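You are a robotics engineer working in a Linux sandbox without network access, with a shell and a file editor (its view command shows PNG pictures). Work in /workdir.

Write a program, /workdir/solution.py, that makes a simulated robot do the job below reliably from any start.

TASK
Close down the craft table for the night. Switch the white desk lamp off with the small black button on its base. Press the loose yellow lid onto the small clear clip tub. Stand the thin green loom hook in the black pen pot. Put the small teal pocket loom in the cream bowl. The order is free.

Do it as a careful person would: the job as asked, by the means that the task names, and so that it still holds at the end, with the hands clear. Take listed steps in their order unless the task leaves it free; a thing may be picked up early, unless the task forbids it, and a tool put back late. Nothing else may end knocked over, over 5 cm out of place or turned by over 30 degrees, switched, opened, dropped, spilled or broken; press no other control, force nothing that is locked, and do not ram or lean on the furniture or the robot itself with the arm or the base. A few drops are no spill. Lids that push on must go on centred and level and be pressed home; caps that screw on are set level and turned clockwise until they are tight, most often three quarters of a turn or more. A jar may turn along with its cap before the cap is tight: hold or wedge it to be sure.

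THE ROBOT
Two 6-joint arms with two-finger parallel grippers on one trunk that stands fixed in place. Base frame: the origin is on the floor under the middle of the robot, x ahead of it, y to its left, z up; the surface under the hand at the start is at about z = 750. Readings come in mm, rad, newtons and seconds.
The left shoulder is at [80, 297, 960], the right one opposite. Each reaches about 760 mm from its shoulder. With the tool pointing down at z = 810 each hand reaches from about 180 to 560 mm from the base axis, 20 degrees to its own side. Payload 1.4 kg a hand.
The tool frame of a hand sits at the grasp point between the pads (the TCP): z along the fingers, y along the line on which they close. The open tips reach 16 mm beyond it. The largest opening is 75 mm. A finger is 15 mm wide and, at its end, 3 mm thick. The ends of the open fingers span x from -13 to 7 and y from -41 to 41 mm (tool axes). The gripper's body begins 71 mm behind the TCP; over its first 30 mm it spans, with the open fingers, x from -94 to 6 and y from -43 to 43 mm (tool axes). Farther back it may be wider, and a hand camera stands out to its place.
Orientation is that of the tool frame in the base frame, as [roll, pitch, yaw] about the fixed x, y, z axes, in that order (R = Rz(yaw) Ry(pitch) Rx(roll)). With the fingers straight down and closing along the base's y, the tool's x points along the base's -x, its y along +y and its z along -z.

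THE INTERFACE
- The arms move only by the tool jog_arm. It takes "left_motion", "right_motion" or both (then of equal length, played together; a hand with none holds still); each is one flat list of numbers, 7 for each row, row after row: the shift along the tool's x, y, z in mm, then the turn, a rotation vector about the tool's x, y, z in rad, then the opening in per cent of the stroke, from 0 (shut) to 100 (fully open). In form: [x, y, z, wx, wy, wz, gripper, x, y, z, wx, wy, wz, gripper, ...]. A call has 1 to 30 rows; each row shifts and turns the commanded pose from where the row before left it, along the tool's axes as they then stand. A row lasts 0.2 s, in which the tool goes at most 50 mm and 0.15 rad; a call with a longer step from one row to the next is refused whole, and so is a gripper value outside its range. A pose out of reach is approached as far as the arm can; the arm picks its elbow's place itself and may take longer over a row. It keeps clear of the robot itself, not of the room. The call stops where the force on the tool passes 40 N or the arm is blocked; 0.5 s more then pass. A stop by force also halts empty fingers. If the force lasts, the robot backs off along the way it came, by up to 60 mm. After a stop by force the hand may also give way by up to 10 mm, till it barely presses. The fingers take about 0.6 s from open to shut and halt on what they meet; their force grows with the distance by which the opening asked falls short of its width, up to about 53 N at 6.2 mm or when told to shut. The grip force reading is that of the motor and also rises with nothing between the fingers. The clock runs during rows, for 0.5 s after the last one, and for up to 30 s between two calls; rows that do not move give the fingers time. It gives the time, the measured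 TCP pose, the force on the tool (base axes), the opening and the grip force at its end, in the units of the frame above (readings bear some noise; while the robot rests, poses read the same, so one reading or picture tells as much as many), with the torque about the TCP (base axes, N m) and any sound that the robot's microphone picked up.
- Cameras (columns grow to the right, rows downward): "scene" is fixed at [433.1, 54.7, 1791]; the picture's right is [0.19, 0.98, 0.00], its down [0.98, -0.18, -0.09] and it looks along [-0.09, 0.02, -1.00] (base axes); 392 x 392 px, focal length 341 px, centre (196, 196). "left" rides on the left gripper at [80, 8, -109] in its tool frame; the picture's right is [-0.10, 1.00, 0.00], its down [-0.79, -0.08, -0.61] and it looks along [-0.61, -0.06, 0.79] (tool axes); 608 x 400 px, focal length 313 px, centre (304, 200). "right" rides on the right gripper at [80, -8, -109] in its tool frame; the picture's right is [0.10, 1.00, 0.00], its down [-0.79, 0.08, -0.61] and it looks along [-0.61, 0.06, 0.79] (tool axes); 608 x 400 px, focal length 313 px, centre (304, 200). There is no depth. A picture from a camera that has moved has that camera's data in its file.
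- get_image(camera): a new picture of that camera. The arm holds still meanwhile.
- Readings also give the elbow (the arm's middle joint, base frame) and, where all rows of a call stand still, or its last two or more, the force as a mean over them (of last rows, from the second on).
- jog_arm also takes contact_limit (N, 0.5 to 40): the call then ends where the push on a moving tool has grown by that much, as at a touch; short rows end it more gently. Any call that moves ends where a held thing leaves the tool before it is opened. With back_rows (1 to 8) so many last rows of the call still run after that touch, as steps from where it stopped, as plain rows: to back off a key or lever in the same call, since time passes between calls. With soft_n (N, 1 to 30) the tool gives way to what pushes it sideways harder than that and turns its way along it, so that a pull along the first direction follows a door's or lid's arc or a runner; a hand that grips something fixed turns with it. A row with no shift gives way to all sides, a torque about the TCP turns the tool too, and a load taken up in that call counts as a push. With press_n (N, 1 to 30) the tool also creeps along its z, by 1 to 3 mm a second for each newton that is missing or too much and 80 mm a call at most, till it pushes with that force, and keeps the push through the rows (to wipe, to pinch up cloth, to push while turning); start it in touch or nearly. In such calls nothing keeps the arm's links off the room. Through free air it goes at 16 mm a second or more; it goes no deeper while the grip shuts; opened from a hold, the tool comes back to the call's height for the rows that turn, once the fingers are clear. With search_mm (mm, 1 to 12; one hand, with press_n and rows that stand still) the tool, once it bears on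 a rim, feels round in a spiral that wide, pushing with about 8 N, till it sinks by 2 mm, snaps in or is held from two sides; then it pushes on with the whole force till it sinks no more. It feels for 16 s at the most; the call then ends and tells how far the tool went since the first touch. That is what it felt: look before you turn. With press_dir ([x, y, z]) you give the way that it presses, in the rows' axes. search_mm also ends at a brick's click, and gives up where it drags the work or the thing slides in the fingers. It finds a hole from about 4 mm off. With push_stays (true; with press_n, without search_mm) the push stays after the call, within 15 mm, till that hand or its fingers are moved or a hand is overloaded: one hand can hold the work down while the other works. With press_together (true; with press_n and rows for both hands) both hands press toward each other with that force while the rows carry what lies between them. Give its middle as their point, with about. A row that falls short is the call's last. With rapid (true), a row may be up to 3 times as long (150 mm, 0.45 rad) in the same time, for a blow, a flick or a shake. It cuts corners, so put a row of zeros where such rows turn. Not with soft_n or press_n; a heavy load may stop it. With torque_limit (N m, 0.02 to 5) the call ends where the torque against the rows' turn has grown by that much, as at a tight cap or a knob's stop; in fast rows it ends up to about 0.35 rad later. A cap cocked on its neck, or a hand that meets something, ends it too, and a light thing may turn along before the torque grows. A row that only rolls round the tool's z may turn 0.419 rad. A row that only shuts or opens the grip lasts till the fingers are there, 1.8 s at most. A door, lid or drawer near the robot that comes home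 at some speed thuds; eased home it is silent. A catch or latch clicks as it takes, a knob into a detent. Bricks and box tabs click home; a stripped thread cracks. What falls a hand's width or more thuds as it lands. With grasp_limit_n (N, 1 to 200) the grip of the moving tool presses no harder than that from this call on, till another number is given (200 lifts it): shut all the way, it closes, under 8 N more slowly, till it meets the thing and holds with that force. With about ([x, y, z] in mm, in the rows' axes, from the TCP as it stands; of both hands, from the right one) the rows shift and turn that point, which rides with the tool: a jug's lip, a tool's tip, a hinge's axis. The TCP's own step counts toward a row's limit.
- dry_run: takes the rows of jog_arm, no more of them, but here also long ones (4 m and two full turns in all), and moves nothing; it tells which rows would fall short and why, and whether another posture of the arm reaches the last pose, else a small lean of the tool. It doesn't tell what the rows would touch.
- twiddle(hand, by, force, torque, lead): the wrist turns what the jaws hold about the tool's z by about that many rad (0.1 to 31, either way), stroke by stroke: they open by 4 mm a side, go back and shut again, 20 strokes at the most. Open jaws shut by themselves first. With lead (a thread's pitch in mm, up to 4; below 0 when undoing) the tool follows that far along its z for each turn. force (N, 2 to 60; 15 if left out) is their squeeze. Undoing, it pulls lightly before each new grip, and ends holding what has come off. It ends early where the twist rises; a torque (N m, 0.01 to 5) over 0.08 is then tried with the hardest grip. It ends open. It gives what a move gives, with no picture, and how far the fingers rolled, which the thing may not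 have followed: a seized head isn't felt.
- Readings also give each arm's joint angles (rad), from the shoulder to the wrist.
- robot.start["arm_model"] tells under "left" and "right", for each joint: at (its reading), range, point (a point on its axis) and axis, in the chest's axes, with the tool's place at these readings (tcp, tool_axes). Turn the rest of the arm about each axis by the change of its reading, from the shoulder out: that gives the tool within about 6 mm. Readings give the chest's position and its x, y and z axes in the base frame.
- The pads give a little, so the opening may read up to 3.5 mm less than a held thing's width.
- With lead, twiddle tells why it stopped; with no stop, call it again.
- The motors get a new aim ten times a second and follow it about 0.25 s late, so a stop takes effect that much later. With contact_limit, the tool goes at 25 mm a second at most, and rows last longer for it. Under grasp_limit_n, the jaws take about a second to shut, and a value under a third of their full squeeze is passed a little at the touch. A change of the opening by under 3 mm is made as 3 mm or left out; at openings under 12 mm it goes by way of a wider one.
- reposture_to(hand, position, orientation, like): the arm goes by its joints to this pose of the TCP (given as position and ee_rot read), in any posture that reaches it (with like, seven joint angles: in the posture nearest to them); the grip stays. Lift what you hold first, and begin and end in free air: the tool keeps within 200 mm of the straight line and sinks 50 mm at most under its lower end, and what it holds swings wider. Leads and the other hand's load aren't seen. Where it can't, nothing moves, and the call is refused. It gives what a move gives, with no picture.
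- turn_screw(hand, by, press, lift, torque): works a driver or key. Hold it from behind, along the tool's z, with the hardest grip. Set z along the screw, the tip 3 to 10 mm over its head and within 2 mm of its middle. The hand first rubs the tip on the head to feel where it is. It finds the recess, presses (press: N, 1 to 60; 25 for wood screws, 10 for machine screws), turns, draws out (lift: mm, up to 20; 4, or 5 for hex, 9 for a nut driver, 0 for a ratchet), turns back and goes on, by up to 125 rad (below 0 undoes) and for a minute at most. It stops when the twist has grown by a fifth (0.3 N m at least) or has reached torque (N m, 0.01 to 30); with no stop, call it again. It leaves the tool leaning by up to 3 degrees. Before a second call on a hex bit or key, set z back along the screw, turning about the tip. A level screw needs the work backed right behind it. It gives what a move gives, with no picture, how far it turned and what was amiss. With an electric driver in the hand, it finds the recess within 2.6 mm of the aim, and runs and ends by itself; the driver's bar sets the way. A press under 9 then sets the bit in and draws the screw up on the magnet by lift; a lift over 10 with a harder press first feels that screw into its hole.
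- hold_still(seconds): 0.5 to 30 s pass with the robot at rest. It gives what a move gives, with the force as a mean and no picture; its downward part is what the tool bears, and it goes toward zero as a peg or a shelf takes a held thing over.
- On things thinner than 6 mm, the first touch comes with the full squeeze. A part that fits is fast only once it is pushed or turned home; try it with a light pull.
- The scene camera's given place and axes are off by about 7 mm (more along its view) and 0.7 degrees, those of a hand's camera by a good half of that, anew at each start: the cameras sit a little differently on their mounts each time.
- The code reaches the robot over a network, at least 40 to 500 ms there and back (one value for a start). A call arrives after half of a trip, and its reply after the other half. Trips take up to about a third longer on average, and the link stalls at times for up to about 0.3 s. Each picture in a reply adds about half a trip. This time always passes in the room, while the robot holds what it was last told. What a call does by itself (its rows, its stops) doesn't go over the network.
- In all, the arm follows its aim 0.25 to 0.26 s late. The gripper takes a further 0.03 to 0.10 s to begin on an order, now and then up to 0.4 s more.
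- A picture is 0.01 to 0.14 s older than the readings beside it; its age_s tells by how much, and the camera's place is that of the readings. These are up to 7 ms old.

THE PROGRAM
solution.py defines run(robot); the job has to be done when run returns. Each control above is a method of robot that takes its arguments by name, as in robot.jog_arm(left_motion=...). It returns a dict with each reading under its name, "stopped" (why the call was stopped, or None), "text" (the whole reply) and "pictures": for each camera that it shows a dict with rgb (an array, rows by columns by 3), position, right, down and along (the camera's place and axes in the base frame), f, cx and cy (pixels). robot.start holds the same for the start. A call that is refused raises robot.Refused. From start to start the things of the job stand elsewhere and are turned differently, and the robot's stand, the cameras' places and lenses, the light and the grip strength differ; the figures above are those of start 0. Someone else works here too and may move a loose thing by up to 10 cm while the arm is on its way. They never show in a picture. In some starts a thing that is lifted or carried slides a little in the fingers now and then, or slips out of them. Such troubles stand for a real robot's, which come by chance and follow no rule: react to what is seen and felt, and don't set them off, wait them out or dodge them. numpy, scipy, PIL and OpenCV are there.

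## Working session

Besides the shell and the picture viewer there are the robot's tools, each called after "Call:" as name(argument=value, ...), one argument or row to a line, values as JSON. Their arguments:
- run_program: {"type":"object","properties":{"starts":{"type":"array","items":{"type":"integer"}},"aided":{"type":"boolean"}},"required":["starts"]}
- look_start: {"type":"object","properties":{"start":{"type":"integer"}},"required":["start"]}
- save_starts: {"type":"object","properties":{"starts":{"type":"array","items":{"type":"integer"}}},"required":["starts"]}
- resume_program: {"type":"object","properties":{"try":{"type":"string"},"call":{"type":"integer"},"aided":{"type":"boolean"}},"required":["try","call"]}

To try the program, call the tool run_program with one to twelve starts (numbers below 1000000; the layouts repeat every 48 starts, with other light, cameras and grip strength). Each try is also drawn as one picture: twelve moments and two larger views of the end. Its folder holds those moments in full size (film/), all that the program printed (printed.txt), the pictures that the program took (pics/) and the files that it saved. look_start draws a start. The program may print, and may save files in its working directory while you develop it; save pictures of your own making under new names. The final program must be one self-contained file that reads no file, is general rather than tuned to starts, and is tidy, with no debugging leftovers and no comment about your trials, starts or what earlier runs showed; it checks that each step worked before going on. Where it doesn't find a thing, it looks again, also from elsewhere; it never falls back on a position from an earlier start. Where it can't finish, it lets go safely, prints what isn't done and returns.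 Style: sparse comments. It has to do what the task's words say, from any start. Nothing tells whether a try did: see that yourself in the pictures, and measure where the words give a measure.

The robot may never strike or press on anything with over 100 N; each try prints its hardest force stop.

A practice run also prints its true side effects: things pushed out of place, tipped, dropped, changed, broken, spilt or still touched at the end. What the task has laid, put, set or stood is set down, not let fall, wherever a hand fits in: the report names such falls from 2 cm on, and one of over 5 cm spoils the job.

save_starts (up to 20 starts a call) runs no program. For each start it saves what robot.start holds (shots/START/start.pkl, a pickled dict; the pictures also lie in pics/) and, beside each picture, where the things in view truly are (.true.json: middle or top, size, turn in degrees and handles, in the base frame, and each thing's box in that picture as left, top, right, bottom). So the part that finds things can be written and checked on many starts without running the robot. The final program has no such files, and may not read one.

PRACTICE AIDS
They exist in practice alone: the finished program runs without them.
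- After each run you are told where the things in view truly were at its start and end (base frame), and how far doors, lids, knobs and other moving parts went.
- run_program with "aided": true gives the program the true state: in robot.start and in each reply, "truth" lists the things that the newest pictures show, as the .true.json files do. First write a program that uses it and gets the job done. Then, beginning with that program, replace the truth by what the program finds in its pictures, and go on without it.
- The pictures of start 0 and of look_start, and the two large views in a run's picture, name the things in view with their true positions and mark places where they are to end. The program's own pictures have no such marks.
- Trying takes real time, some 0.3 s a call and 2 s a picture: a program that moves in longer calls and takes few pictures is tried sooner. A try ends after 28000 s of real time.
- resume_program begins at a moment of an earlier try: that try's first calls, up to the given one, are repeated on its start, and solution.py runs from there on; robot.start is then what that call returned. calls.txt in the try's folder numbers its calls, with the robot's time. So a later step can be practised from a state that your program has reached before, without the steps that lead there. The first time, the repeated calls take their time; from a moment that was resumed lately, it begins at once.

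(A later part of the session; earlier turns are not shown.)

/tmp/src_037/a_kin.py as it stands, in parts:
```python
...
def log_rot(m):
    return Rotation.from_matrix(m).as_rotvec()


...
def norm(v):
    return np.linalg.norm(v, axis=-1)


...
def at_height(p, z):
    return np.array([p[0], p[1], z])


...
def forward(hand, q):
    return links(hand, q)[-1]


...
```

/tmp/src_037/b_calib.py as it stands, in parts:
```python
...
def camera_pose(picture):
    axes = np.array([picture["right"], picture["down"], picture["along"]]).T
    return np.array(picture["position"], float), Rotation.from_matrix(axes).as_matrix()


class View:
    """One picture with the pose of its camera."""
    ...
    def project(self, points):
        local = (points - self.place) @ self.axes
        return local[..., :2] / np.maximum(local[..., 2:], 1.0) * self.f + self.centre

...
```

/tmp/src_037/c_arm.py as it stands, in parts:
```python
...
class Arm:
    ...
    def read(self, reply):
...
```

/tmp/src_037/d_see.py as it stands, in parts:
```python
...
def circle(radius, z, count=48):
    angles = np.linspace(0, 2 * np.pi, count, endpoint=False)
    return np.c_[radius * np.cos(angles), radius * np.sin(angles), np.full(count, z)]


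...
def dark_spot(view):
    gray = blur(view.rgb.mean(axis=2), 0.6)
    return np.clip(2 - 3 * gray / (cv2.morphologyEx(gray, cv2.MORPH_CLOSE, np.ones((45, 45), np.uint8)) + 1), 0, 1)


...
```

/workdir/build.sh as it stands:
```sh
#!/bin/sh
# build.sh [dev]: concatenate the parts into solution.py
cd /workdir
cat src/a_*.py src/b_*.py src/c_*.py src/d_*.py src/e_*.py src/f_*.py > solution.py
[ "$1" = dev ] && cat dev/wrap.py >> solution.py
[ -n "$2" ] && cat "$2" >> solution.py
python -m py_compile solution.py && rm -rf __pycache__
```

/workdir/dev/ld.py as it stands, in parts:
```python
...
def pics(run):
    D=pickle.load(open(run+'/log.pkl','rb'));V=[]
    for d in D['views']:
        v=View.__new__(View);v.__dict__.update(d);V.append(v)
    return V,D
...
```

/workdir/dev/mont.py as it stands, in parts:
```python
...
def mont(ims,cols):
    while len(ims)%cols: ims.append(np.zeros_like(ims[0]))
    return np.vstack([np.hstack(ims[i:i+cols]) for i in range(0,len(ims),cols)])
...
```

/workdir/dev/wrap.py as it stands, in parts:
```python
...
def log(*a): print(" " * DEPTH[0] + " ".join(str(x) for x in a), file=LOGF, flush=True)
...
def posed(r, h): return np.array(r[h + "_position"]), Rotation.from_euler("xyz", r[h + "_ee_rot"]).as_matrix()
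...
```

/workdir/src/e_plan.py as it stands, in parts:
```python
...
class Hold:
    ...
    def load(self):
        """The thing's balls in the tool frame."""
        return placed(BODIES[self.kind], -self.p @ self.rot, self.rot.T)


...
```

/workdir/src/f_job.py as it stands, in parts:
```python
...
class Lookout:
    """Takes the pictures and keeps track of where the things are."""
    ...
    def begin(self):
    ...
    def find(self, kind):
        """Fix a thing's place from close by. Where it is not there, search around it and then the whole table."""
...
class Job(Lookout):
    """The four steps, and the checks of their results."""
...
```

View /workdir/runs/049_start31/film.png

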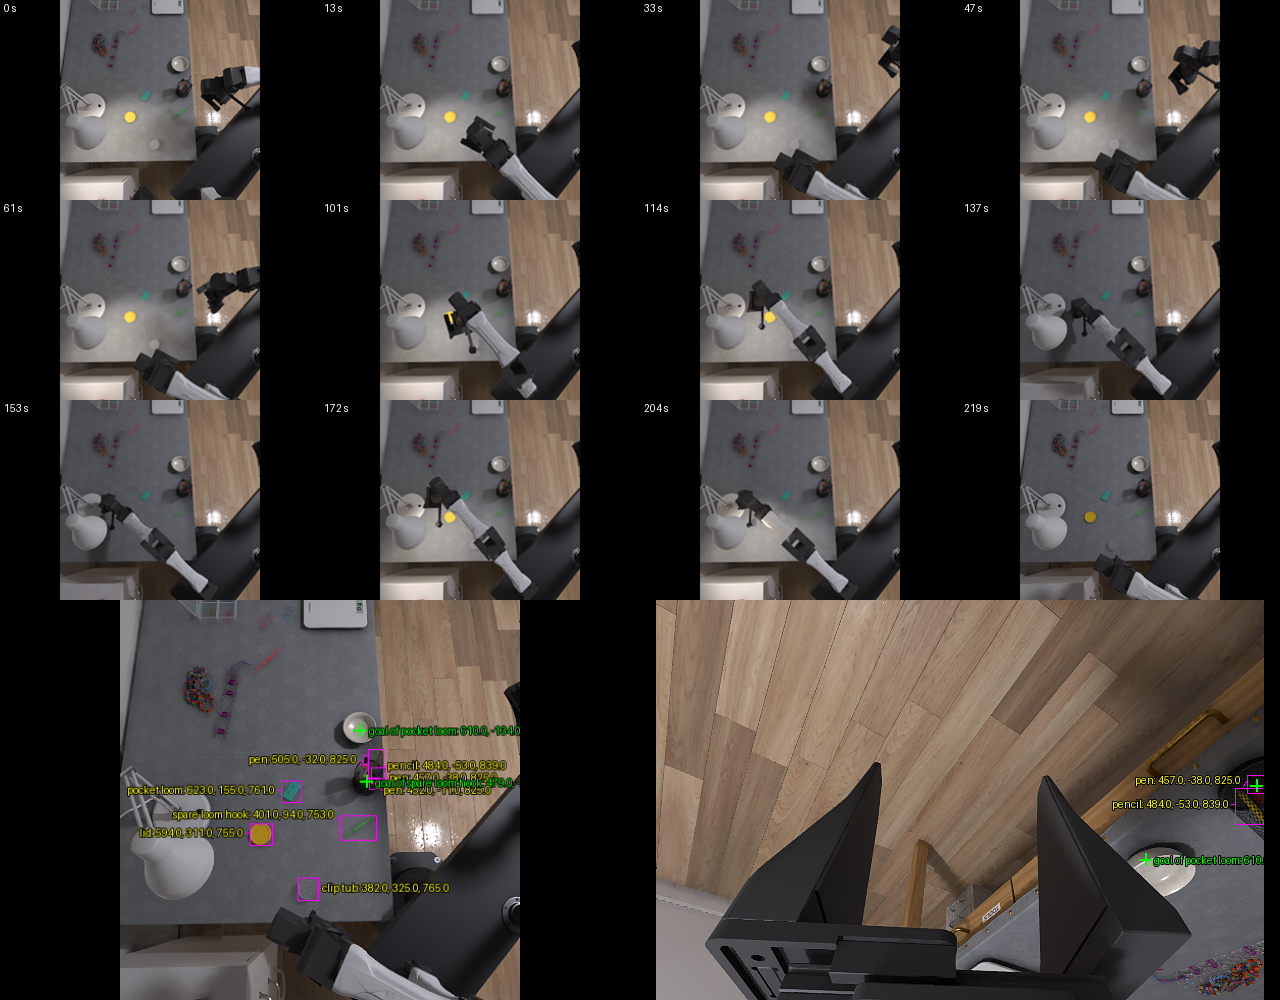

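```bash
cd /workdir; export OPENBLAS_NUM_THREADS=1; cat dev/ld.py; grep -n "def dark_spot" -A12 src/d_see.py; grep -n "def fit_outline" -A32 src/d_see.py; grep -n "def rim_points" -A22 src/d_see.py; for s in 99 31 27; do grep -B1 -A1 "measure_button" runs/049_start$s/log.txt | grep -E "pic|=>|TROUB" | tr -s ' ' | cut -c1-40 | tr '\n' ';'; echo; done
```

```text
import sys,pickle,time,glob,os
for f in sorted(glob.glob('/workdir/src/[a-f]_*.py')): exec(compile(open(f).read(),f,'exec'))
sys.path.insert(0,'/workdir/dev');from mont import mont
np.set_printoptions(precision=1,suppress=True,linewidth=190)
def load(run):
    D=pickle.load(open(run+'/log.pkl','rb'));S=Survey(D['start'])
    for h in HANDS: S.models[h].__dict__.update(D['models'][h])
    for d in D['views']:
        v=View.__new__(View);v.__dict__.update(d);S.views.append(v)
    S.ties=D['ties'];return S,D
RUNS=['runs/008_start%d'%s for s in (0,4,7,9,17,18,19,22,24,33)]
def crop(v,p,half=70,k=2,gamma=1):
    c=v.project(p);im=cv2.getRectSubPix(v.rgb,(2*half,2*half),tuple(map(float,c)));im=(255*(im/255.)**gamma).astype(np.uint8)
    return cv2.resize(im[...,::-1],None,fx=k,fy=k,interpolation=cv2.INTER_CUBIC)
def pics(run):
    D=pickle.load(open(run+'/log.pkl','rb'));V=[]
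    for d in D['views']:
        v=View.__new__(View);v.__dict__.update(d);V.append(v)
    return V,D
def sheet(V,idx,sc=.6,cols=4,gamma=.75,out='dev/m.png'):
    ims=[]
    for i in idx:
        im=cv2.resize((255*(V[i].rgb/255.)**gamma).astype(np.uint8)[...,::-1].copy(),None,fx=sc,fy=sc,interpolation=cv2.INTER_AREA);cv2.putText(im,str(i),(3,16),0,.6,(0,0,255),2);ims.append(im)
    cv2.imwrite(out,mont(ims,cols))
244:def dark_spot(view):
245-    gray = blur(view.rgb.mean(axis=2), 0.6)
246-    return np.clip(2 - 3 * gray / (cv2.morphologyEx(gray, cv2.MORPH_CLOSE, np.ones((45, 45), np.uint8)) + 1), 0, 1)
247-
248-
249-def measure_lamp(views, near):
250-    """The button's place and the heading from it to the middle of the lamp's base."""
251-    base = measure_ring(views, "lamp", near)
252-    if base is None:
253-        return None
254-    box = around(base, 70)
255-    spots = blur(mean_map(views, dark_spot, box, 1, BUTTON_TOP - 2), 4)
256-    spots = spots - blur(spots, 10)
90:def fit_outline(view, patch, shape, guess, spread):
91-    """The parameters at which the solid shape(parameters) looks like the patch, with a weight; or None."""
92-    points = rim_points(view, patch)
93-    if len(points) < 20:
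94-        return None
95-
96-    def misfit(x):
97-        return np.r_[beyond(points, view.project(shape(guess + x[1:] * spread))) - 0.2 * x[0], x]
98-
99-    fit = least_squares(misfit, np.zeros(len(guess) + 1), loss="soft_l1", f_scale=0.7, max_nfev=30)
100-    found = guess + fit.x[1:] * spread
101-    hull = cv2.convexHull(np.round(np.clip(view.project(shape(found)), -3000, 3000)).astype(np.int32))
102-    seen = cv2.fillConvexPoly(np.zeros_like(view.free), hull, 1) & view.free > 0
103-    area = max(cv2.contourArea(hull), 1)
104-    share, overlap = seen.sum() / area, (seen & patch).sum() / (seen | patch).sum()
105-    error = np.percentile(np.abs(fit.fun[:len(points)]), 70)
106-    good = overlap > 0.7 and share > 0.3 and error < 0.6 + 0.012 * np.sqrt(area) and abs(fit.x[0]) < 8
107-    return (found, min(share, 1) ** 3 * area) if good else None
108-
109-
110-def spot_flat(view, kind, z=TABLE):
111-    """Sightings (x, y, heading, weight) of the lid or the loom lying at height z."""
112-    for patch in coloured(view, kind):
113-        spots = view.on_plane(np.argwhere(patch)[:, ::-1], z + 6)[:, :2]
114-        (x, y), (a, b), angle = cv2.minAreaRect(spots.astype(np.float32))
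115-        if not 25 < max(a, b) < 110 or min(a, b) < 15:
116-            continue
117-        angle = angle * DEG + (a < b) * np.pi / 2
118-        fits = [fit_outline(view, patch, lambda p: SHAPES[kind] @ turn(2, p[2]).T + [p[0], p[1], z],
119-                            np.array([x, y, angle + extra]), np.array([30, 30, 1.0 * (kind == "loom")]))
120-                for extra in ([0, np.pi / 2] if kind == "loom" and max(a, b) < 58 else [0])]
121-        yield from ([*fit[0], fit[1]] for fit in fits if fit)
122-
75:def rim_points(view, patch):
76-    """The patch's outline, less the parts where something cuts it off."""
77-    hull = cv2.convexHull(np.argwhere(patch)[:, ::-1].astype(np.int32))
78-    outline = max(cv2.findContours(patch.astype(np.uint8), cv2.RETR_EXTERNAL, cv2.CHAIN_APPROX_NONE)[0], key=len)[:, 0]
79-    outline = outline[uncut(view, 5)[outline[:, 1], outline[:, 0]]].astype(float)
80-    return outline[beyond(outline, hull[:, 0].astype(float)) > -2.5] if len(hull) > 2 else outline[:0]
81-
82-
83-def beyond(pixels, corners):
84-    """How far each pixel lies outside the convex hull of corners."""
85-    hull = corners[cv2.convexHull(corners.astype(np.float32), returnPoints=False)[:, 0]]
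86-    normals = unit((np.roll(hull, -1, axis=0) - hull) @ [[0, -1], [1, 0]] + 1e-12)
87-    return (pixels @ normals.T - (hull * normals).sum(axis=1)).max(axis=1)
88-
89-
90-def fit_outline(view, patch, shape, guess, spread):
91-    """The parameters at which the solid shape(parameters) looks like the patch, with a weight; or None."""
92-    points = rim_points(view, patch)
93-    if len(points) < 20:
94-        return None
95-
96-    def misfit(x):
97-        return np.r_[beyond(points, view.project(shape(guess + x[1:] * spread))) - 0.2 * x[0], x]
 pic 17 left ties 4 slack [-0. 0. 0.1 0.; => [727.09 34.83 0.08] 0.0s; pic 19 left ties 0 slack [0. 0. 0. 0. 0; TROUBLE the lamp's button cannot be mad; pic 21 left ties 5 slack [ 0.1 -0.5 0.5; => [727.83 34.83 0.08] 0.0s; pic 23 left ties 5 slack [ 0.2 -0.5 0.1; => [728.09 34.69 0.11] 0.0s; pic 25 left ties 5 slack [ 0.1 0.2 -1.3; => [728.04 34.81 0.08] 0.0s;
 pic 20 left ties 0 slack [0. 0. 0. 0. 0; TROUBLE the lamp's button cannot be mad; pic 22 left ties 5 slack [-0.3 2.3 3.4 ; => [772.12 389.05 0.92] 0.0s; pic 24 left ties 5 slack [ 0.4 0.6 -2.2; => [772.23 389.63 0.84] 0.0s; pic 26 left ties 0 slack [0. 0. 0. 0. 0; TROUBLE the lamp's button cannot be mad; pic 28 left ties 4 slack [-0. 0.9 -1.8 ; => [777.37 390.22 0.84] 0.0s;
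 pic 15 left ties 1 slack [-0.3 -0. 0.3 ; => [784.95 184.34 0.08] 0.0s; pic 17 left ties 3 slack [ 0.2 0.2 -0.1; => [784.7 184.35 0.08] 0.0s; pic 19 left ties 2 slack [ 0.4 0.2 0. -; TROUBLE the lamp's button cannot be mad; pic 21 left ties 3 slack [ 0.4 0.3 0.3 ; => [783.36 184.06 0.07] 0.0s; pic 23 left ties 4 slack [ 0.1 0.2 -1. ; => [784.21 184.04 0.08] 0.0s;
```

```bash
cd /workdir; export OPENBLAS_NUM_THREADS=1; cat > /tmp/v.py <<'EOF'
exec(open('dev/ld.py').read())
ims=[]
for s,idx in (99,(17,19)),(31,(20,22,26)),(27,(19,)):
    V,D=pics('runs/049_start%d'%s)
    for i in idx:
        v=V[i]; im=(255*(v.rgb/255.)**.7).astype(np.uint8)[...,::-1].copy()
        c=cv2.findContours(v.free,cv2.RETR_LIST,cv2.CHAIN_APPROX_NONE)[0]; cv2.drawContours(im,c,-1,(0,255,0),1)
        dark=((dark_spot(v)>.5)&(v.free>0)).astype(np.uint8); cv2.drawContours(im,cv2.findContours(dark,cv2.RETR_LIST,cv2.CHAIN_APPROX_NONE)[0],-1,(0,0,255),1)
        p=v.project(at_height(D['where']['lamp'],775)); cv2.circle(im,tuple(int(x) for x in p),2,(255,0,0),-1)
        cv2.putText(im,'%d:%d'%(s,i),(3,16),0,.6,(0,0,255),2); ims.append(im)
cv2.imwrite('dev/m.png',mont(ims,3))
EOF
python /tmp/v.py
```

```text
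(no output)
```

View /workdir/dev/m.png

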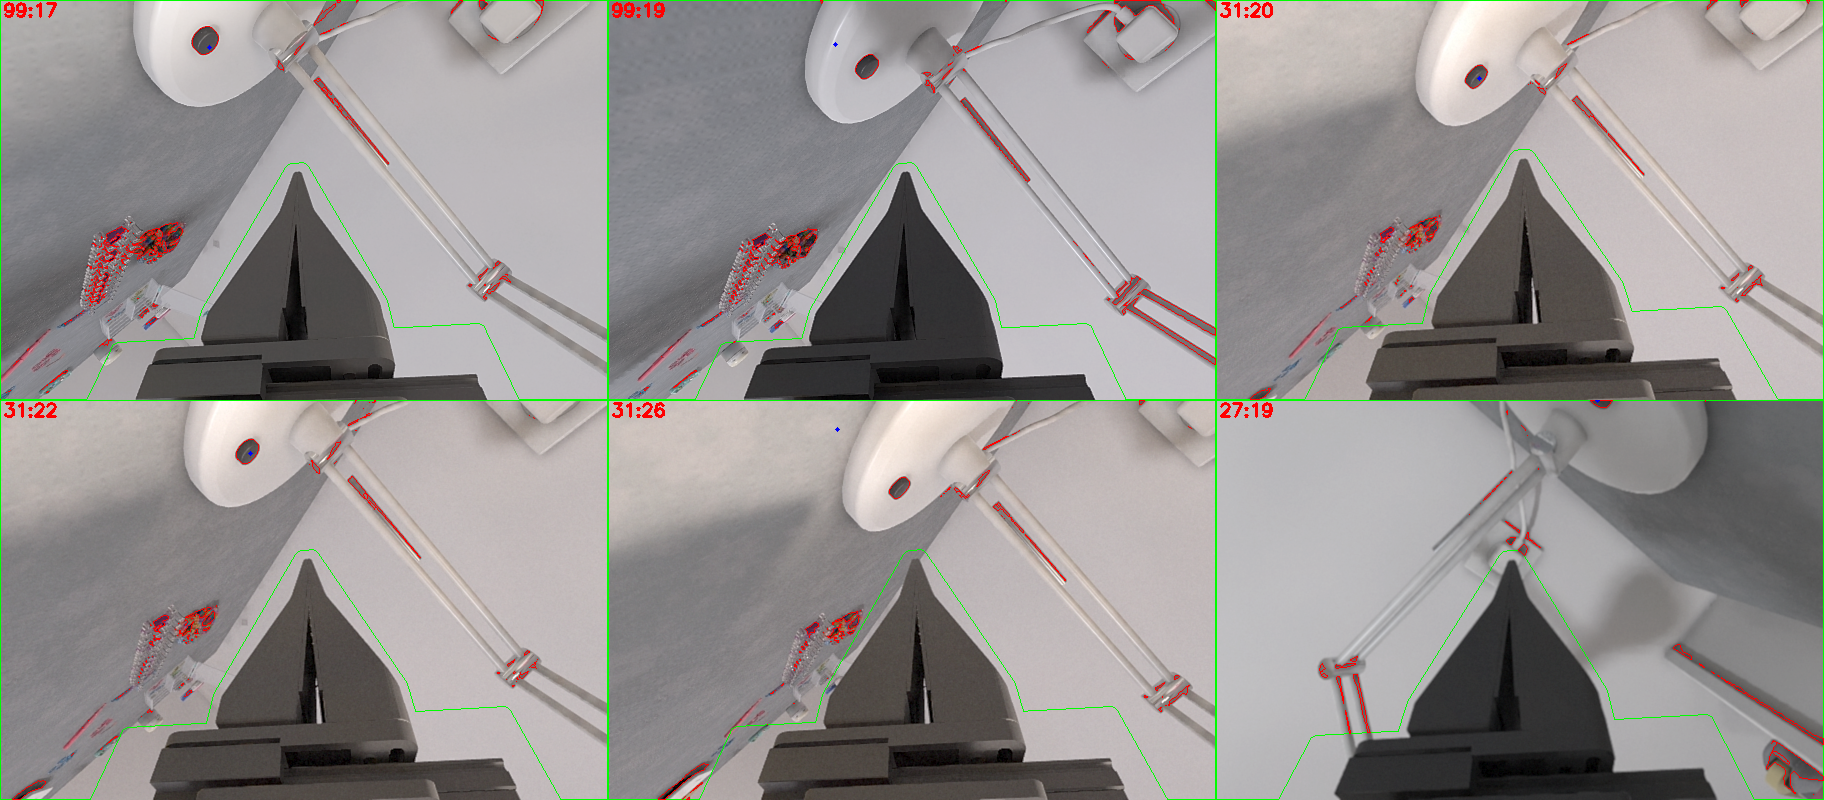

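```bash
cd /workdir; export OPENBLAS_NUM_THREADS=1; grep -n "class View" -A28 src/b_calib.py; for a in "99 19" "31 20" "31 26" "27 19"; do set -- $a; grep -B7 "pic $2 left" runs/049_start$1/log.txt | grep -E "mv#|pic" | cut -c1-150; done; ls runs/049_start31/pics | head -80 | tr '\n' ' '
```

```text
71:class View:
72-    """One picture with the pose of its camera."""
73-
74-    def __init__(self, picture, hand=None, q=None, sense=None):
75-        self.rgb, self.hand, self.q, self.sense = picture["rgb"], hand, q, sense
76-        self.f, self.centre = picture["f"], np.array([picture["cx"], picture["cy"]]) - 0.5
77-        self.place, self.axes = camera_pose(picture)
78-        self.size = self.rgb.shape[1::-1]
79-        self.free = np.ones(self.rgb.shape[:2], np.uint8)
80-        self.slack = np.zeros(6)
81-        self.ties = 0
82-
83-    def project(self, points):
84-        local = (points - self.place) @ self.axes
85-        return local[..., :2] / np.maximum(local[..., 2:], 1.0) * self.f + self.centre
86-
87-    def local_rays(self, pixels):
88-        flat = (pixels - self.centre) / self.f
89-        return np.concatenate([flat, np.ones_like(flat[..., :1])], axis=-1)
90-
91-    def rays(self, pixels):
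92-        return self.local_rays(pixels) @ self.axes.T
93-
94-    def on_plane(self, pixels, z):
95-        rays = self.rays(pixels)
96-        return self.place + rays * (z - self.place[2]) / np.minimum(rays[..., 2:], -0.02)
97-
98-    def sees(self, points):
99-        return sample(self.free, self.project(points)) > 0.5
  mv#62 l t139 [637.6  40.1 866.9] F [ 3.4 -1.9  0.4] o0.0 g36 lag [  3 -41  84 -52  -1  -3]
 mv#63 l t141 [672.4  50.1 871.4] F [ 3.3 -1.5 -2.4] o0.0 g35 lag [ -2 -14  -8  -9  -4   4]
 pic 19 left ties 0 slack [0. 0. 0. 0. 0. 0.]
  mv#44 l t105 [685.7 364.  881.4] F [1.3 0.5 0.5] o0.0 g37 lag [-6  2  2 -2  4 -1]
 mv#45 l t107 [708.  369.3 857.3] F [-3.4 -1.1 -0.9] o0.0 g37 lag [ -3 -13 -26   5  -1   9]
 pic 20 left ties 0 slack [0. 0. 0. 0. 0. 0.]
  mv#94 l t175 [681.3 368.5 869.3] F [ 9.  -1.2  0.1] o0.0 g40 lag [  2 -45 102 -49   3  -2]
 mv#95 l t177 [718.3 371.3 867.7] F [-0.1 -0.3 -2.6] o0.0 g40 lag [ -6 -23   1 -10 -12   3]
 pic 26 left ties 0 slack [0. 0. 0. 0. 0. 0.]
  mv#83 l t169 [700.4 239.7 871.3] F [ 4.7 -0.6 -0.5] o0.0 g45 lag [  0 -11  -5   3  -2  -3]
 mv#84 l t174 [732.3 192.5 877.4] F [ 0.4 -0.9  2.5] o0.0 g46 lag [-4 15 -7 -2  4  3]
 pic 19 left ties 2 slack [ 0.4  0.2  0.  -0.2  0.3 -0.8]
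000_left.json 000_left.png 000_right.json 000_right.png 000_scene.json 000_scene.png 005_left.json 005_left.png 007_left.json 007_left.png 010_left.json 010_left.png 012_left.json 012_left.png 015_left.json 015_left.png 017_left.json 017_left.png 020_left.json 020_left.png 024_right.json 024_right.png 026_right.json 026_right.png 029_right.json 029_right.png 031_right.json 031_right.png 034_right.json 034_right.png 036_right.json 036_right.png 039_right.json 039_right.png 041_right.json 041_right.png 044_right.json 044_right.png 046_right.json 046_right.png 050_scene.json 050_scene.png 054_left.json 054_left.png 058_left.json 058_left.png 061_left.json 061_left.png 065_left.json 065_left.png 084_left.json 084_left.png 088_left.json 088_left.png 113_left.json 113_left.png 116_left.json 116_left.png 120_left.json 120_left.png 123_left.json 123_left.png 
```

```bash
cd /workdir; export OPENBLAS_NUM_THREADS=1; cat > /tmp/osc.py <<'EOF'
import glob,re,sys,pickle,numpy as np,os
np.set_printoptions(precision=1, suppress=True, linewidth=220)
rows=[]
if os.path.exists('/tmp/moves.pkl'): M=pickle.load(open('/tmp/moves.pkl','rb'))
else: M={}
for d in sorted(glob.glob('runs/0[2-9]*')):
    if d not in M:
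        try: M[d]=pickle.load(open(d+'/log.pkl','rb'))['moves']
        except Exception: continue
pickle.dump(M,open('/tmp/moves.pkl','wb'))
for d,mv in M.items():
    for m in mv:
        if len(m)<9 or m[8]<800: continue
        rows.append((m[2][2],m[2][1],np.abs(np.nan_to_num(m[4]-m[2]))[2]*1e3,m[6],np.abs(m[2]-m[1])[2]*1e3, m[2][1]+m[2][2]+m[2][3]-np.pi/2))
R=np.array(rows); print(len(R))
for lo in np.r_[np.arange(.3,1.2,.1),1.2,1.5,2]:
    hi=lo+(.1 if lo<1.19 else .3 if lo<1.4 else .5)
    s=R[(R[:,0]>=lo)&(R[:,0]<hi)]; st=s[s[:,3]==1]
    print('%.1f'%lo,len(s),'lag pct',np.percentile(s[:,2],[50,90,99]) if len(s) else '', '| still',len(st),np.percentile(st[:,4],[50,90,99]) if len(st) else '')
EOF
python /tmp/osc.py
```

```text
7774
0.3 11 lag pct [42.3 84.3 94.8] | still 2 [39.9 62.4 67.5]
0.4 40 lag pct [ 25.2  78.5 100.9] | still 6 [19.3 29.7 36.6]
0.5 110 lag pct [16.9 46.8 81.7] | still 5 [ 7.8 17.9 23.3]
0.6 130 lag pct [12.8 30.4 82.6] | still 9 [ 7.7 32.2 63.3]
0.7 287 lag pct [ 8.9 23.3 43.7] | still 2 [4.8 5.8 6. ]
0.8 777 lag pct [ 8.3 21.8 42.2] | still 10 [ 4.8 13.3 20.4]
0.9 373 lag pct [ 8.2 23.8 37.1] | still 28 [ 2.   7.1 12.5]
1.0 295 lag pct [ 9.2 23.5 47.1] | still 19 [ 2.9  8.  14.8]
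1.1 348 lag pct [ 9.7 21.4 44.7] | still 25 [ 1.8  7.  15.3]
1.2 1056 lag pct [ 7.8 18.4 30.6] | still 71 [1.4 7.  8.4]
1.5 3521 lag pct [ 6.9 15.5 41.3] | still 66 [1.9 4.9 9.9]
2.0 677 lag pct [ 7.1 16.1 38.4] | still 32 [1.1 4.4 5.8]
```

```bash
cd /workdir; export OPENBLAS_NUM_THREADS=1; cat > /tmp/osc2.py <<'EOF'
exec(open('dev/ld.py').read())
import json
R=[]
for d in sorted(glob.glob('runs/03[57]*')+glob.glob('runs/049*')):
    D=pickle.load(open(d+'/log.pkl','rb')); V=D['views']
    J=[f for f in sorted(glob.glob(d+'/pics/*.json')) if 'scene' not in f and 'true' not in f]
    if len(J)!=len(V): print(d,len(J),len(V)); continue
    ref={}
    for f,v in zip(J,V):
        j=json.load(open(f)); h=v['hand']
        if h not in f: print('mismatch'); break
        p,rot=forward(h,v['q']); loc=(np.array(j['position'])-p)@rot
        ref.setdefault(h,loc); R.append((norm(loc-ref[h]),v['q'][2],v['ties'],d[5:],v.get('call')))
e=np.array([r[0] for r in R]); print(len(e),np.percentile(e,[50,75,90,95,99]).round(2), (e>.5).mean(), (e>1).mean())
for r in sorted(R,reverse=True)[:30]: print('%.1f q2 %.2f ties %d %s %s'%r)
EOF
python /tmp/osc2.py; cat runs/049_start31/pics/058_left.json
```

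```text
1012 [0.9 1.4 1.9 2.2 2.8] 0.7934782608695652 0.44960474308300397
6.8 q2 0.47 ties 8 037_start127 154
4.8 q2 1.19 ties 8 037_start127 157
4.5 q2 1.28 ties 0 049_start99 64
4.2 q2 0.60 ties 6 049_start31 43
4.0 q2 1.21 ties 8 049_start31 52
3.4 q2 0.93 ties 7 049_start19 34
3.2 q2 1.15 ties 4 035_start103 34
3.1 q2 0.90 ties 1 037_start109 62
2.9 q2 1.13 ties 5 037_start97 112
2.9 q2 2.18 ties 0 035_start79 200
2.8 q2 2.17 ties 0 035_start174 150
2.8 q2 1.21 ties 8 037_start127 129
2.7 q2 0.79 ties 5 035_start79 155
2.7 q2 1.28 ties 5 035_start103 160
2.7 q2 1.76 ties 7 037_start109 146
2.7 q2 0.74 ties 5 037_start104 110
2.7 q2 1.05 ties 6 035_start355 141
2.6 q2 0.92 ties 13 035_start103 59
2.6 q2 1.50 ties 4 037_start102 176
2.6 q2 0.94 ties 7 035_start103 100
2.5 q2 0.65 ties 7 037_start102 105
2.5 q2 0.59 ties 10 035_start103 61
2.5 q2 1.18 ties 6 035_start79 152
2.5 q2 1.72 ties 6 049_start18 35
2.5 q2 1.88 ties 17 035_start103 9
2.5 q2 0.93 ties 4 037_start127 44
2.4 q2 1.90 ties 7 037_start104 147
2.4 q2 0.49 ties 0 037_start127 250
2.4 q2 2.07 ties 0 035_start103 171
2.4 q2 0.61 ties 8 037_start102 35
{"position": [573.2, 402.8, 850.6], "right": [0.1975, 0.6941, 0.6922], "down": [-0.0759, -0.6932, 0.7167], "along": [0.9774, -0.1941, -0.0842], "f": 312.6, "cx": 304.0, "cy": 200.0, "age_s": 0.025}
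```

```bash
cd /workdir; cat > dev/x_p.py <<'EOF'
_pic2 = Lookout.picture
OUT = []
def picture2(self, arm, reply=None):
    if reply is None:
        h = arm.hand; a = posed(arm.reply, h); row = []
        for i in range(3):
            r = self.robot.get_image(camera=h); b = posed(r, h); pic = r["pictures"][h]
            row.append("%.1f/%.2f" % (norm(b[0] - a[0]), np.degrees(norm(log_rot(b[1] @ a[1].T))))); a = b
            if i == 0: loc = (np.array(pic["position"]) - b[0]) @ b[1]
        print(h[0], "q2 %.2f" % arm.q[2], *row, loc)
        reply = r
    return _pic2(self, arm, reply)
Lookout.picture = picture2
def _run(robot):
    job = Job(robot); job.begin(); job.find("lamp"); job.find("tub"); job.find("pot"); print(list(robot.last))
EOF
./build.sh dev dev/x_p.py
```

```text
(no output)
```

Call:
run_program(
  starts=[31],
  aided=true,
)

```text
start 31: the program ran to its end; ended at 7 s after 4 calls; force stops 0; side effects: none; picture: runs/050_start31/film.png
truly, at the start (base frame, mm): desk lamp switch middle [768.0, 392.0, 772.0], slid to -0.0 (shut 0.0, open 2.0); clip tub middle [382.0, 325.0, 765.0], turned 39.0 degrees; spare loom hook middle [401.0, 94.0, 753.0], turned 78.0 degrees; pen pot top [479.0, -21.0, 754.0], turned -142.0 degrees; pocket loom middle [623.0, 155.0, 761.0], turned 101.0 degrees; sorting bowl top [610.0, -134.0, 757.0], turned -49.0 degrees; pen middle [452.0, -11.0, 825.0], turned -22.0 degrees; pen middle [457.0, -38.0, 825.0], turned 40.0 degrees; pencil middle [474.0, 10.0, 839.0], turned -80.0 degrees; pencil middle [484.0, -53.0, 839.0], turned 99.0 degrees; marker pen middle [494.0, -12.0, 821.0], turned -35.0 degrees; pen middle [505.0, -32.0, 825.0], turned 154.0 degrees; pen pot middle [479.0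, -21.0, 799.0], turned -142.0 degrees; box lid middle [360.0, 757.0, 957.0], turned -37.0 degrees; gift box middle [360.0, 757.0, 908.0], turned -37.0 degrees; top right chest drawer middle [333.0, 809.0, 735.0], slid to 0.0 (shut 0.0, open 343.0)
truly, at the end (base frame, mm): clip tub middle [382.0, 325.0, 765.0], turned 39.0 degrees; spare loom hook middle [401.0, 94.0, 753.0], turned 78.0 degrees; pen pot top [479.0, -21.0, 754.0], turned -142.0 degrees; pocket loom middle [623.0, 155.0, 761.0], turned 101.0 degrees; sorting bowl top [610.0, -134.0, 757.0], turned -49.0 degrees; pen middle [452.0, -11.0, 825.0], turned -22.0 degrees; pen middle [457.0, -38.0, 825.0], turned 40.0 degrees; lid middle [594.0, 311.0, 755.0], turned -45.0 degrees; pencil middle [484.0, -53.0, 839.0], turned 99.0 degrees; marker pen middle [494.0, -12.0, 821.0], turned -35.0 degrees; pen pot middle [479.0, -21.0, 799.0], turned -142.0 degrees; pen middle [505.0, -32.0, 825.0], turned 154.0 degrees
truly, parts that move: desk lamp switch slides from 0 (shut) to 2 (open) mm: -0 at the start, -0 to -0 on the way, -0 at the end; top right chest drawer slides from 0 (shut) to 343 (open) mm: 0 at the start, 0 to 0 on the way, 0 at the end
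                                                         ~~~~~~~~~~^^^^^^^^^^^^^
  File "solution.py", line 1821, in g
    try: r = f(*a, **k)
             ~^^^^^^^^^
  File "solution.py", line 1328, in sweep
    views.append(self.picture(arm))
                 ~~~~~~~~~~~~^^^^^
  File "solution.py", line 1891, in picture2
    r = self.robot.get_image(camera=h); b = posed(r, h); pic = r["pictures"][h]
                                            ~~~~~^^^^^^
  File "solution.py", line 1853, in posed
    def posed(r, h): return np.array(r[h + "_position"]), Rotation.from_euler("xyz", r[h + "_ee_rot"]).as_matrix()
                                     ~^^^^^^^^^^^^^^^^^
KeyError: 'left_position'
```

```bash
cd /workdir; sed -n 1,70p src/b_calib.py; cat > dev/x_p.py <<'EOF'
_pic2 = Lookout.picture
def picture2(self, arm, reply=None):
    if reply is None:
        h = arm.hand; a = posed(arm.reply, h); row = []
        p0, r0 = posed(self.robot.start, h); c0, a0 = camera_pose(self.robot.start["pictures"][h]); mp, mr = (c0 - p0) @ r0, r0.T @ a0
        for i in range(3):
            r = self.robot.get_image(camera=h); c, ax = camera_pose(r["pictures"][h]); R = ax @ mr.T; b = (c - R @ mp, R)
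            row.append("%s/%.2f" % (b[0] - a[0], np.degrees(norm(log_rot(b[1] @ a[1].T))))); a = b
        b = posed(self.robot.hold_still(seconds=0.5), h)
        print(h[0], "q2 %.2f" % arm.q[2], *row, "hold", b[0] - a[0])
        reply = r
    return _pic2(self, arm, reply)
Lookout.picture = picture2
def _run(robot):
    job = Job(robot); job.begin(); job.find("lamp"); job.find("tub"); job.find("pot")
EOF
./build.sh dev dev/x_p.py
```

```text
# ---------------------------------------------------------------- calibration

FINGER_TIP = np.array([5.3, 39.5, 16.0])
CORNERS = np.array([c for c in itertools.product((-1.0, 0, 1), repeat=3) if any(c)])
CORNERS = 1.1 * unit(CORNERS)


class ArmModel:
    """Where a hand and its camera truly are for given joint readings."""

    # joint zeros, sag, play, base shift, base lean, camera shift, camera turn
    SIGMA = np.r_[np.array([1.5, 1, 1, 3, 2, 2.5]) * DEG, [0.4 * DEG] * 3, [0.08 * DEG] * 6, [15.0] * 3,
                  [0.5 * DEG] * 2, [5.0] * 3, [0.5 * DEG] * 3]
    USUAL = np.r_[[0.0] * 6, 0.25, 0.15, 0.5, 0.1, [0.02] * 5, [0.0] * 11] * DEG

    def __init__(self, hand, start):
        self.hand = hand
        rot = Rotation.from_euler("xyz", start[hand + "_ee_rot"]).as_matrix()
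        place, axes = camera_pose(start["pictures"][hand])
        self.mount = rot.T @ (place - start[hand + "_position"]), rot.T @ axes
        self.theta = self.USUAL.copy()
        self.tips = []

    @staticmethod
    def bend(q, sense, theta):
        return theta[..., :6] + (theta[..., 6:9] * burden(q)) @ np.eye(6)[1:4] - theta[..., 9:15] * sense

    def base(self, theta):
        return shoulder(self.hand) + theta[..., 15:18], turn(0, theta[..., 18]) @ turn(1, theta[..., 19])

    def frames(self, q, sense=0.0, theta=None):
        theta = self.theta if theta is None else theta
        origin, lean = self.base(theta)
        return [(origin + apply(lean, p - shoulder(self.hand)), lean @ rot)
                for p, rot in links(self.hand, q + self.bend(q, sense, theta))]

    def tool(self, q, sense=0.0, theta=None):
        return self.frames(q, sense, theta)[-1]

    def eye(self, theta=None):
        """The camera's place and axes in the tool frame."""
        theta = self.theta if theta is None else theta
        twist = turn(0, theta[..., 23]) @ turn(1, theta[..., 24]) @ turn(2, theta[..., 25])
        return self.mount[0] + theta[..., 20:23], twist @ self.mount[1]

    def camera(self, q, sense=0.0, theta=None):
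        (p, rot), (place, axes) = self.tool(q, sense, theta), self.eye(theta)
        return p + apply(rot, place), rot @ axes

    def joints(self, p, rot, sense=0.0):
        """The readings at which the tool truly has this pose."""
        origin, lean = self.base(self.theta)
        true = inverse(self.hand, shoulder(self.hand) + (p - origin) @ lean, lean.T @ rot)
        return true - self.bend(true - self.theta[:6], sense, self.theta)

    def tip_misfit(self, theta):
        place, axes = self.eye(theta)
        out = [np.zeros(theta.shape[:-1] + (0,))]
        for tip, ray in self.tips:
            seen = apply(np.swapaxes(axes, -1, -2), tip - place)
            out.append((seen[..., :2] / seen[..., 2:] - ray[:2]) / 0.0015)
        return np.concatenate(out, axis=-1)


def camera_pose(picture):
    axes = np.array([picture["right"], picture["down"], picture["along"]]).T
    return np.array(picture["position"], float), Rotation.from_matrix(axes).as_matrix()
```

Call:
run_program(
  starts=[31],
  aided=true,
)

```text
start 31: the program ran to its end; ended at 154 s after 114 calls; force stops 0; side effects: none; picture: runs/051_start31/film.png
truly, at the start (base frame, mm): desk lamp switch middle [768.0, 392.0, 772.0], slid to -0.0 (shut 0.0, open 2.0); clip tub middle [382.0, 325.0, 765.0], turned 39.0 degrees; spare loom hook middle [401.0, 94.0, 753.0], turned 78.0 degrees; pen pot top [479.0, -21.0, 754.0], turned -142.0 degrees; pocket loom middle [623.0, 155.0, 761.0], turned 101.0 degrees; sorting bowl top [610.0, -134.0, 757.0], turned -49.0 degrees; pen middle [452.0, -11.0, 825.0], turned -22.0 degrees; pen middle [457.0, -38.0, 825.0], turned 40.0 degrees; pencil middle [474.0, 10.0, 839.0], turned -80.0 degrees; pencil middle [484.0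, -53.0, 839.0], turned 99.0 degrees; marker pen middle [494.0, -12.0, 821.0], turned -35.0 degrees; pen middle [505.0, -32.0, 825.0], turned 154.0 degrees; pen pot middle [479.0, -21.0, 799.0], turned -142.0 degrees; box lid middle [360.0, 757.0, 957.0], turned -37.0 degrees; gift box middle [360.0, 757.0, 908.0], turned -37.0 degrees; top right chest drawer middle [333.0, 809.0, 735.0], slid to 0.0 (shut 0.0, open 343.0)
truly, at the end (base frame, mm): desk lamp switch middle [768.0, 392.0, 772.0], slid to -0.0 (shut 0.0, open 2.0); clip tub middle [382.0, 325.0, 765.0], turned 39.0 degrees; spare loom hook middle [401.0, 94.0, 753.0], turned 78.0 degrees; pen pot top [479.0, -21.0, 754.0], turned -142.0 degrees; pocket loom middle [623.0, 155.0, 761.0], turned 101.0 degrees; sorting bowl top [610.0, -134.0, 757.0], turned -49.0 degrees; pencil middle [484.0, -53.0, 839.0], turned 99.0 degrees; pen middle [457.0, -38.0, 825.0], turned 40.0 degrees; pencil middle [474.0, 10.0, 839.0], turned -80.0 degrees; pen middle [452.0, -11.0, 825.0], turned -22.0 degrees; pen middle [505.0, -32.0, 825.0], turned 154.0 degrees; marker pen middle [494.0, -12.0, 821.0], turned -35.0 degrees; pen pot middle [479.0, -21.0, 799.0], turned -142.0 degrees; C-clip middle [370.0, 330.0, 755.0], turned 105.0 degrees; C-clip middle [372.0, 316.0, 755.0], turned -80.0 degrees; C-clip middle [380.0, 338.0, 755.0], turned -147.0 degrees
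truly, parts that move: desk lamp switch slides from 0 (shut) to 2 (open) mm: -0 at the start, -0 to -0 on the way, -0 at the end; top right chest drawer slides from 0 (shut) to 343 (open) mm: 0 at the start, 0 to 0 on the way, 0 at the end; band drawer slides from 0 (shut) to 280 (open) mm: 0 at the start, 0 to 0 on the way, 0 at the end
l q2 1.84 [ 0.1 -0.3 -0.2]/0.07 [-0. -0.  0.]/0.00 [-0.  0. -0.]/0.00 hold [-0.1  0.3  0.1]
l q2 1.82 [-0.2 -1.2  0.3]/0.07 [0. 0. 0.]/0.01 [0. 0. 0.]/0.00 hold [ 0.4  0.8 -0.1]
l q2 1.93 [0.8 0.3 0.8]/0.08 [-0. -0. -0.]/0.00 [-0.1  0.   0. ]/0.00 hold [-0.8 -0.2 -0.9]
l q2 1.84 [ 0.3 -0.7  0.5]/0.10 [ 0.1 -0.   0. ]/0.01 [-0. -0.  0.]/0.00 hold [-0.3  0.6 -0.5]
l q2 1.56 [ 0.  -0.   0.1]/0.05 [0. 0. 0.]/0.00 [ 0.  0. -0.]/0.00 hold [0.2 0.  0. ]
l q2 1.58 [-1.2 -0.4 -0.3]/0.08 [-0.   0.   0.1]/0.01 [ 0. -0.  0.]/0.01 hold [1.2 0.3 0.2]
l q2 1.56 [-0.9 -0.6 -0. ]/0.01 [-0. -0.  0.]/0.01 [ 0. -0.  0.]/0.00 hold [0.9 0.7 0. ]
r q2 1.87 [-0.1 -0.1  0.1]/0.10 [0. 0. 0.]/0.00 [0.1 0.  0. ]/0.00 hold [-0.   0.1 -0. ]
r q2 1.86 [-1.5  0.2 -0. ]/0.19 [ 0.  -0.   0.1]/0.01 [0. 0. 0.]/0.00 hold [ 1.3  0.3 -0.1]
r q2 1.99 [ 0.3 -0.2  0.3]/0.16 [-0. -0.  0.]/0.00 [-0.1 -0.  -0.1]/0.00 hold [-0.2  0.1 -0.3]
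r q2 1.87 [-0.6  0.   0.1]/0.14 [-0.  0.  0.]/0.01 [0. 0. 0.]/0.00 hold [0.7 0.2 0.1]
r q2 1.63 [-0.  -0.1  0.4]/0.07 [ 0.1 -0.   0. ]/0.01 [-0.  0.  0.]/0.00 hold [ 0.   0.1 -0.4]
r q2 1.63 [-2.1 -0.8 -0. ]/0.17 [-0.  -0.1  0. ]/0.02 [-0. -0. -0.]/0.00 hold [1.8 1.  0. ]
r q2 1.59 [-1.6 -0.5 -0.5]/0.16 [-0.  0. -0.]/0.00 [0. 0. 0.]/0.00 hold [1.6 0.6 0.5]
r q2 1.55 [-0.3  0.   0.4]/0.03 [ 0. -0.  0.]/0.00 [0.  0.1 0. ]/0.00 hold [ 0.6  0.1 -0.3]
r q2 1.70 [-2.2 -0.8 -0. ]/0.11 [ 0. -0.  0.]/0.00 [ 0. -0.  0.]/0.00 hold [2.2 0.7 0. ]
r q2 1.44 [-1.2 -0.1  0.2]/0.07 [0.1 0.  0. ]/0.00 [ 0.  -0.   0.1]/0.00 hold [ 1.2  0.1 -0.2]
l q2 0.59 [0.7 0.4 1. ]/0.17 [-1.5  0.2 -3.4]/0.58 [-0.   0.  -0.1]/0.01 hold [-0.7 -0.2 -0.3]
l q2 1.42 [-0.9 -0.4 -0.3]/0.08 [-0.  0. -0.]/0.00 [ 0.  0. -0.]/0.00 hold [0.8 0.5 0.2]
r q2 0.79 [-1.9 -2.1  0.1]/0.14 [-0.  -0.  -0.1]/0.01 [-0. -0. -0.]/0.00 hold [1.9 2.3 0.2]
r q2 1.18 [-1.2  0.5  0.3]/0.10 [ 0.3 -0.5 -0.1]/0.04 [0. 0. 0.]/0.00 hold [ 1.1 -0.1 -0. ]
```

```bash
cd /workdir; cat runs/051_start31/printed.txt
```

```text
l q2 1.84 [ 0.1 -0.3 -0.2]/0.07 [-0. -0.  0.]/0.00 [-0.  0. -0.]/0.00 hold [-0.1  0.3  0.1]
l q2 1.82 [-0.2 -1.2  0.3]/0.07 [0. 0. 0.]/0.01 [0. 0. 0.]/0.00 hold [ 0.4  0.8 -0.1]
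l q2 1.93 [0.8 0.3 0.8]/0.08 [-0. -0. -0.]/0.00 [-0.1  0.   0. ]/0.00 hold [-0.8 -0.2 -0.9]
l q2 1.84 [ 0.3 -0.7  0.5]/0.10 [ 0.1 -0.   0. ]/0.01 [-0. -0.  0.]/0.00 hold [-0.3  0.6 -0.5]
l q2 1.56 [ 0.  -0.   0.1]/0.05 [0. 0. 0.]/0.00 [ 0.  0. -0.]/0.00 hold [0.2 0.  0. ]
l q2 1.58 [-1.2 -0.4 -0.3]/0.08 [-0.   0.   0.1]/0.01 [ 0. -0.  0.]/0.01 hold [1.2 0.3 0.2]
l q2 1.56 [-0.9 -0.6 -0. ]/0.01 [-0. -0.  0.]/0.01 [ 0. -0.  0.]/0.00 hold [0.9 0.7 0. ]
r q2 1.87 [-0.1 -0.1  0.1]/0.10 [0. 0. 0.]/0.00 [0.1 0.  0. ]/0.00 hold [-0.   0.1 -0. ]
r q2 1.86 [-1.5  0.2 -0. ]/0.19 [ 0.  -0.   0.1]/0.01 [0. 0. 0.]/0.00 hold [ 1.3  0.3 -0.1]
r q2 1.99 [ 0.3 -0.2  0.3]/0.16 [-0. -0.  0.]/0.00 [-0.1 -0.  -0.1]/0.00 hold [-0.2  0.1 -0.3]
r q2 1.87 [-0.6  0.   0.1]/0.14 [-0.  0.  0.]/0.01 [0. 0. 0.]/0.00 hold [0.7 0.2 0.1]
r q2 1.63 [-0.  -0.1  0.4]/0.07 [ 0.1 -0.   0. ]/0.01 [-0.  0.  0.]/0.00 hold [ 0.   0.1 -0.4]
r q2 1.63 [-2.1 -0.8 -0. ]/0.17 [-0.  -0.1  0. ]/0.02 [-0. -0. -0.]/0.00 hold [1.8 1.  0. ]
r q2 1.59 [-1.6 -0.5 -0.5]/0.16 [-0.  0. -0.]/0.00 [0. 0. 0.]/0.00 hold [1.6 0.6 0.5]
r q2 1.55 [-0.3  0.   0.4]/0.03 [ 0. -0.  0.]/0.00 [0.  0.1 0. ]/0.00 hold [ 0.6  0.1 -0.3]
r q2 1.70 [-2.2 -0.8 -0. ]/0.11 [ 0. -0.  0.]/0.00 [ 0. -0.  0.]/0.00 hold [2.2 0.7 0. ]
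r q2 1.44 [-1.2 -0.1  0.2]/0.07 [0.1 0.  0. ]/0.00 [ 0.  -0.   0.1]/0.00 hold [ 1.2  0.1 -0.2]
l q2 0.59 [0.7 0.4 1. ]/0.17 [-1.5  0.2 -3.4]/0.58 [-0.   0.  -0.1]/0.01 hold [-0.7 -0.2 -0.3]
l q2 1.42 [-0.9 -0.4 -0.3]/0.08 [-0.  0. -0.]/0.00 [ 0.  0. -0.]/0.00 hold [0.8 0.5 0.2]
r q2 0.79 [-1.9 -2.1  0.1]/0.14 [-0.  -0.  -0.1]/0.01 [-0. -0. -0.]/0.00 hold [1.9 2.3 0.2]
r q2 1.18 [-1.2  0.5  0.3]/0.10 [ 0.3 -0.5 -0.1]/0.04 [0. 0. 0.]/0.00 hold [ 1.1 -0.1 -0. ]
```

```bash
cd /workdir; export OPENBLAS_NUM_THREADS=1; cat > /tmp/osc2.py <<'EOF'
exec(open('dev/ld.py').read())
import json
R=[]
for d in sorted(glob.glob('runs/03[57]*')+glob.glob('runs/049*')):
    D=pickle.load(open(d+'/log.pkl','rb')); V=D['views']
    J=[f for f in sorted(glob.glob(d+'/pics/*.json')) if 'scene' not in f and 'true' not in f]
    if len(J)!=len(V): print(d,len(J),len(V)); continue
    ref={}
    for i,(f,v) in enumerate(zip(J,V)):
        j=json.load(open(f)); h=v['hand']
        p,rot=forward(h,v['q']); loc=rot.T@camera_pose(j)[1]
        ref.setdefault(h,loc); R.append((np.degrees(norm(log_rot(loc@ref[h].T))),v['q'][2],v['ties'],d[5:],i,j.get('age_s')))
e=np.array([r[0] for r in R]); print(len(e),np.percentile(e,[50,75,90,95,99])*10)
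for r in sorted(R,reverse=True)[:22]: print('%.2f q2 %.2f ties %d %s %s %s'%r)
print([r for r in R if r[3]=='049_start31' and r[4] in (20,26)])
EOF
python /tmp/osc2.py
```

```text
1012 [1.  1.4 1.9 2.3 3.7]
1.91 q2 0.47 ties 8 037_start127 36 0.089
1.04 q2 0.60 ties 6 049_start31 19 0.02
0.88 q2 1.28 ties 0 049_start99 19 0.082
0.85 q2 1.21 ties 8 049_start31 22 0.045
0.81 q2 0.49 ties 0 037_start127 48 0.071
0.77 q2 1.19 ties 8 037_start127 37 0.091
0.56 q2 1.22 ties 0 049_start31 26 0.035
0.43 q2 1.98 ties 14 035_start103 4 0.12
0.41 q2 0.66 ties 8 035_start83 23 0.045
0.38 q2 1.28 ties 7 049_start99 21 0.105
0.37 q2 1.35 ties 5 037_start99 17 0.1
0.37 q2 1.48 ties 6 035_start174 16 0.042
0.36 q2 1.04 ties 0 035_start83 34 0.054
0.34 q2 0.93 ties 4 037_start127 19 0.091
0.33 q2 1.62 ties 14 037_start97 14 0.037
0.32 q2 1.15 ties 4 035_start103 16 0.107
0.32 q2 1.81 ties 6 049_start18 3 0.086
0.30 q2 1.60 ties 14 037_start100 6 0.021
0.30 q2 1.24 ties 6 049_start31 20 0.025
0.29 q2 1.24 ties 5 037_start127 52 0.079
0.29 q2 2.09 ties 0 037_start107 35 0.055
0.28 q2 1.20 ties 7 037_start127 47 0.083
[(np.float64(0.30019737718029627), np.float64(1.2414843597918093), 6, '049_start31', 20, 0.025), (np.float64(0.5639082865704532), np.float64(1.2204994333624983), 0, '049_start31', 26, 0.035)]
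```

```bash
cd /workdir; export OPENBLAS_NUM_THREADS=1; cat > /tmp/v2.py <<'EOF'
exec(open('dev/ld.py').read())
import json
d='runs/049_start31'; V,D=pics(d)
J=[f for f in sorted(glob.glob(d+'/pics/*.json')) if 'scene' not in f and 'true' not in f]
for i in 20,22,24,26,28:
    j=json.load(open(J[i])); j['rgb']=V[i].rgb; w=View(j); v=V[i]
    dark=((dark_spot(v)>.5)&(v.free>0)).astype(np.uint8); _,l,st,c=cv2.connectedComponentsWithStats(dark)
    k=[tuple(c[n].round()) for n in range(1,len(c)) if 200<st[n,4]<700 and .6<st[n,2]/st[n,3]<1.6 and st[n,4]>.6*st[n,2]*st[n,3] and c[n][1]<120]
    print(i,J[i][-13:],'given',w.project(np.array([768,392,773.])),'model',v.project(at_height(D['where']['lamp'],773)),'seen',np.array(k),'q',(v.q*1000).round(),w.place,v.place, j['age_s'])
EOF
python /tmp/v2.py; grep -E "^ *pic 2[3-8]" -A2 runs/049_start31/log.txt | cut -c1-130
```

```text
20 058_left.json given [267.8 100.7] model [260.9  76.6] seen [[260.  76.]] q [ -13. 1029. 1241. -154. 1832. -675.] [573.2 402.8 850.6] [578.6 393.3 852.2] 0.025
22 065_left.json given [256.2  77.4] model [248.2  51.5] seen [[247.  51.]] q [  -5. 1018. 1207. -132. 1838. -666.] [577.6 398.3 860.7] [583.3 388.8 862.5] 0.045
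24 088_left.json given [231.   51.3] model [220.4  20.5] seen [[220.  19.]] q [ -33. 1012. 1210. -164. 1728. -724.] [591.7 414.  868.1] [597.1 403.6 871.6] 0.039
26 116_left.json given [242.4  61.4] model [227.   26.6] seen [[291.  87.]] q [ -31. 1013. 1220. -172. 1737. -718.] [588.2 412.8 863.1] [595.  402.7 868.2] 0.035
28 123_left.json given [241.   58.8] model [231.2  29.5] seen [[230.  29.]] q [ -31. 1020. 1209. -157. 1734. -719.] [590.6 412.6 863.8] [595.9 402.7 866.9] 0.027
    pic 23 left ties 4 slack [ 0.1  0.8  0.5  0.6 -0.3  0.7]
    => [view] 3.7s
   measure([view], lamp, [800.4  430.02]) #68
--
 pic 24 left ties 5 slack [ 0.4  0.6 -2.2  0.5  2.1  0.7]
 measure_button(view, [772.12 389.06   0.84]) #71
  => [772.23 389.63   0.84] 0.0s
--
    pic 25 left ties 4 slack [-0.6 -1.7  2.9  4.3 -1.6  2.1]
    => [view] 4.2s
   measure([view], lamp, [807.94 428.8 ]) #93
--
 pic 26 left ties 0 slack [0. 0. 0. 0. 0. 0.]
 measure_button(view, [776.78 390.23   0.86]) #96
 TROUBLE the lamp's button cannot be made out
--
    pic 27 left ties 4 slack [-0.5  0.7 -1.2 -0.4 -0.9  0.6]
    => [view] 4.0s
   measure([view], lamp, [811.6  430.85]) #99
--
 pic 28 left ties 4 slack [-0.   0.9 -1.8 -0.3  0.4  0.8]
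 measure_button(view, [776.74 390.32   0.84]) #102
  => [777.37 390.22   0.84] 0.0s
```

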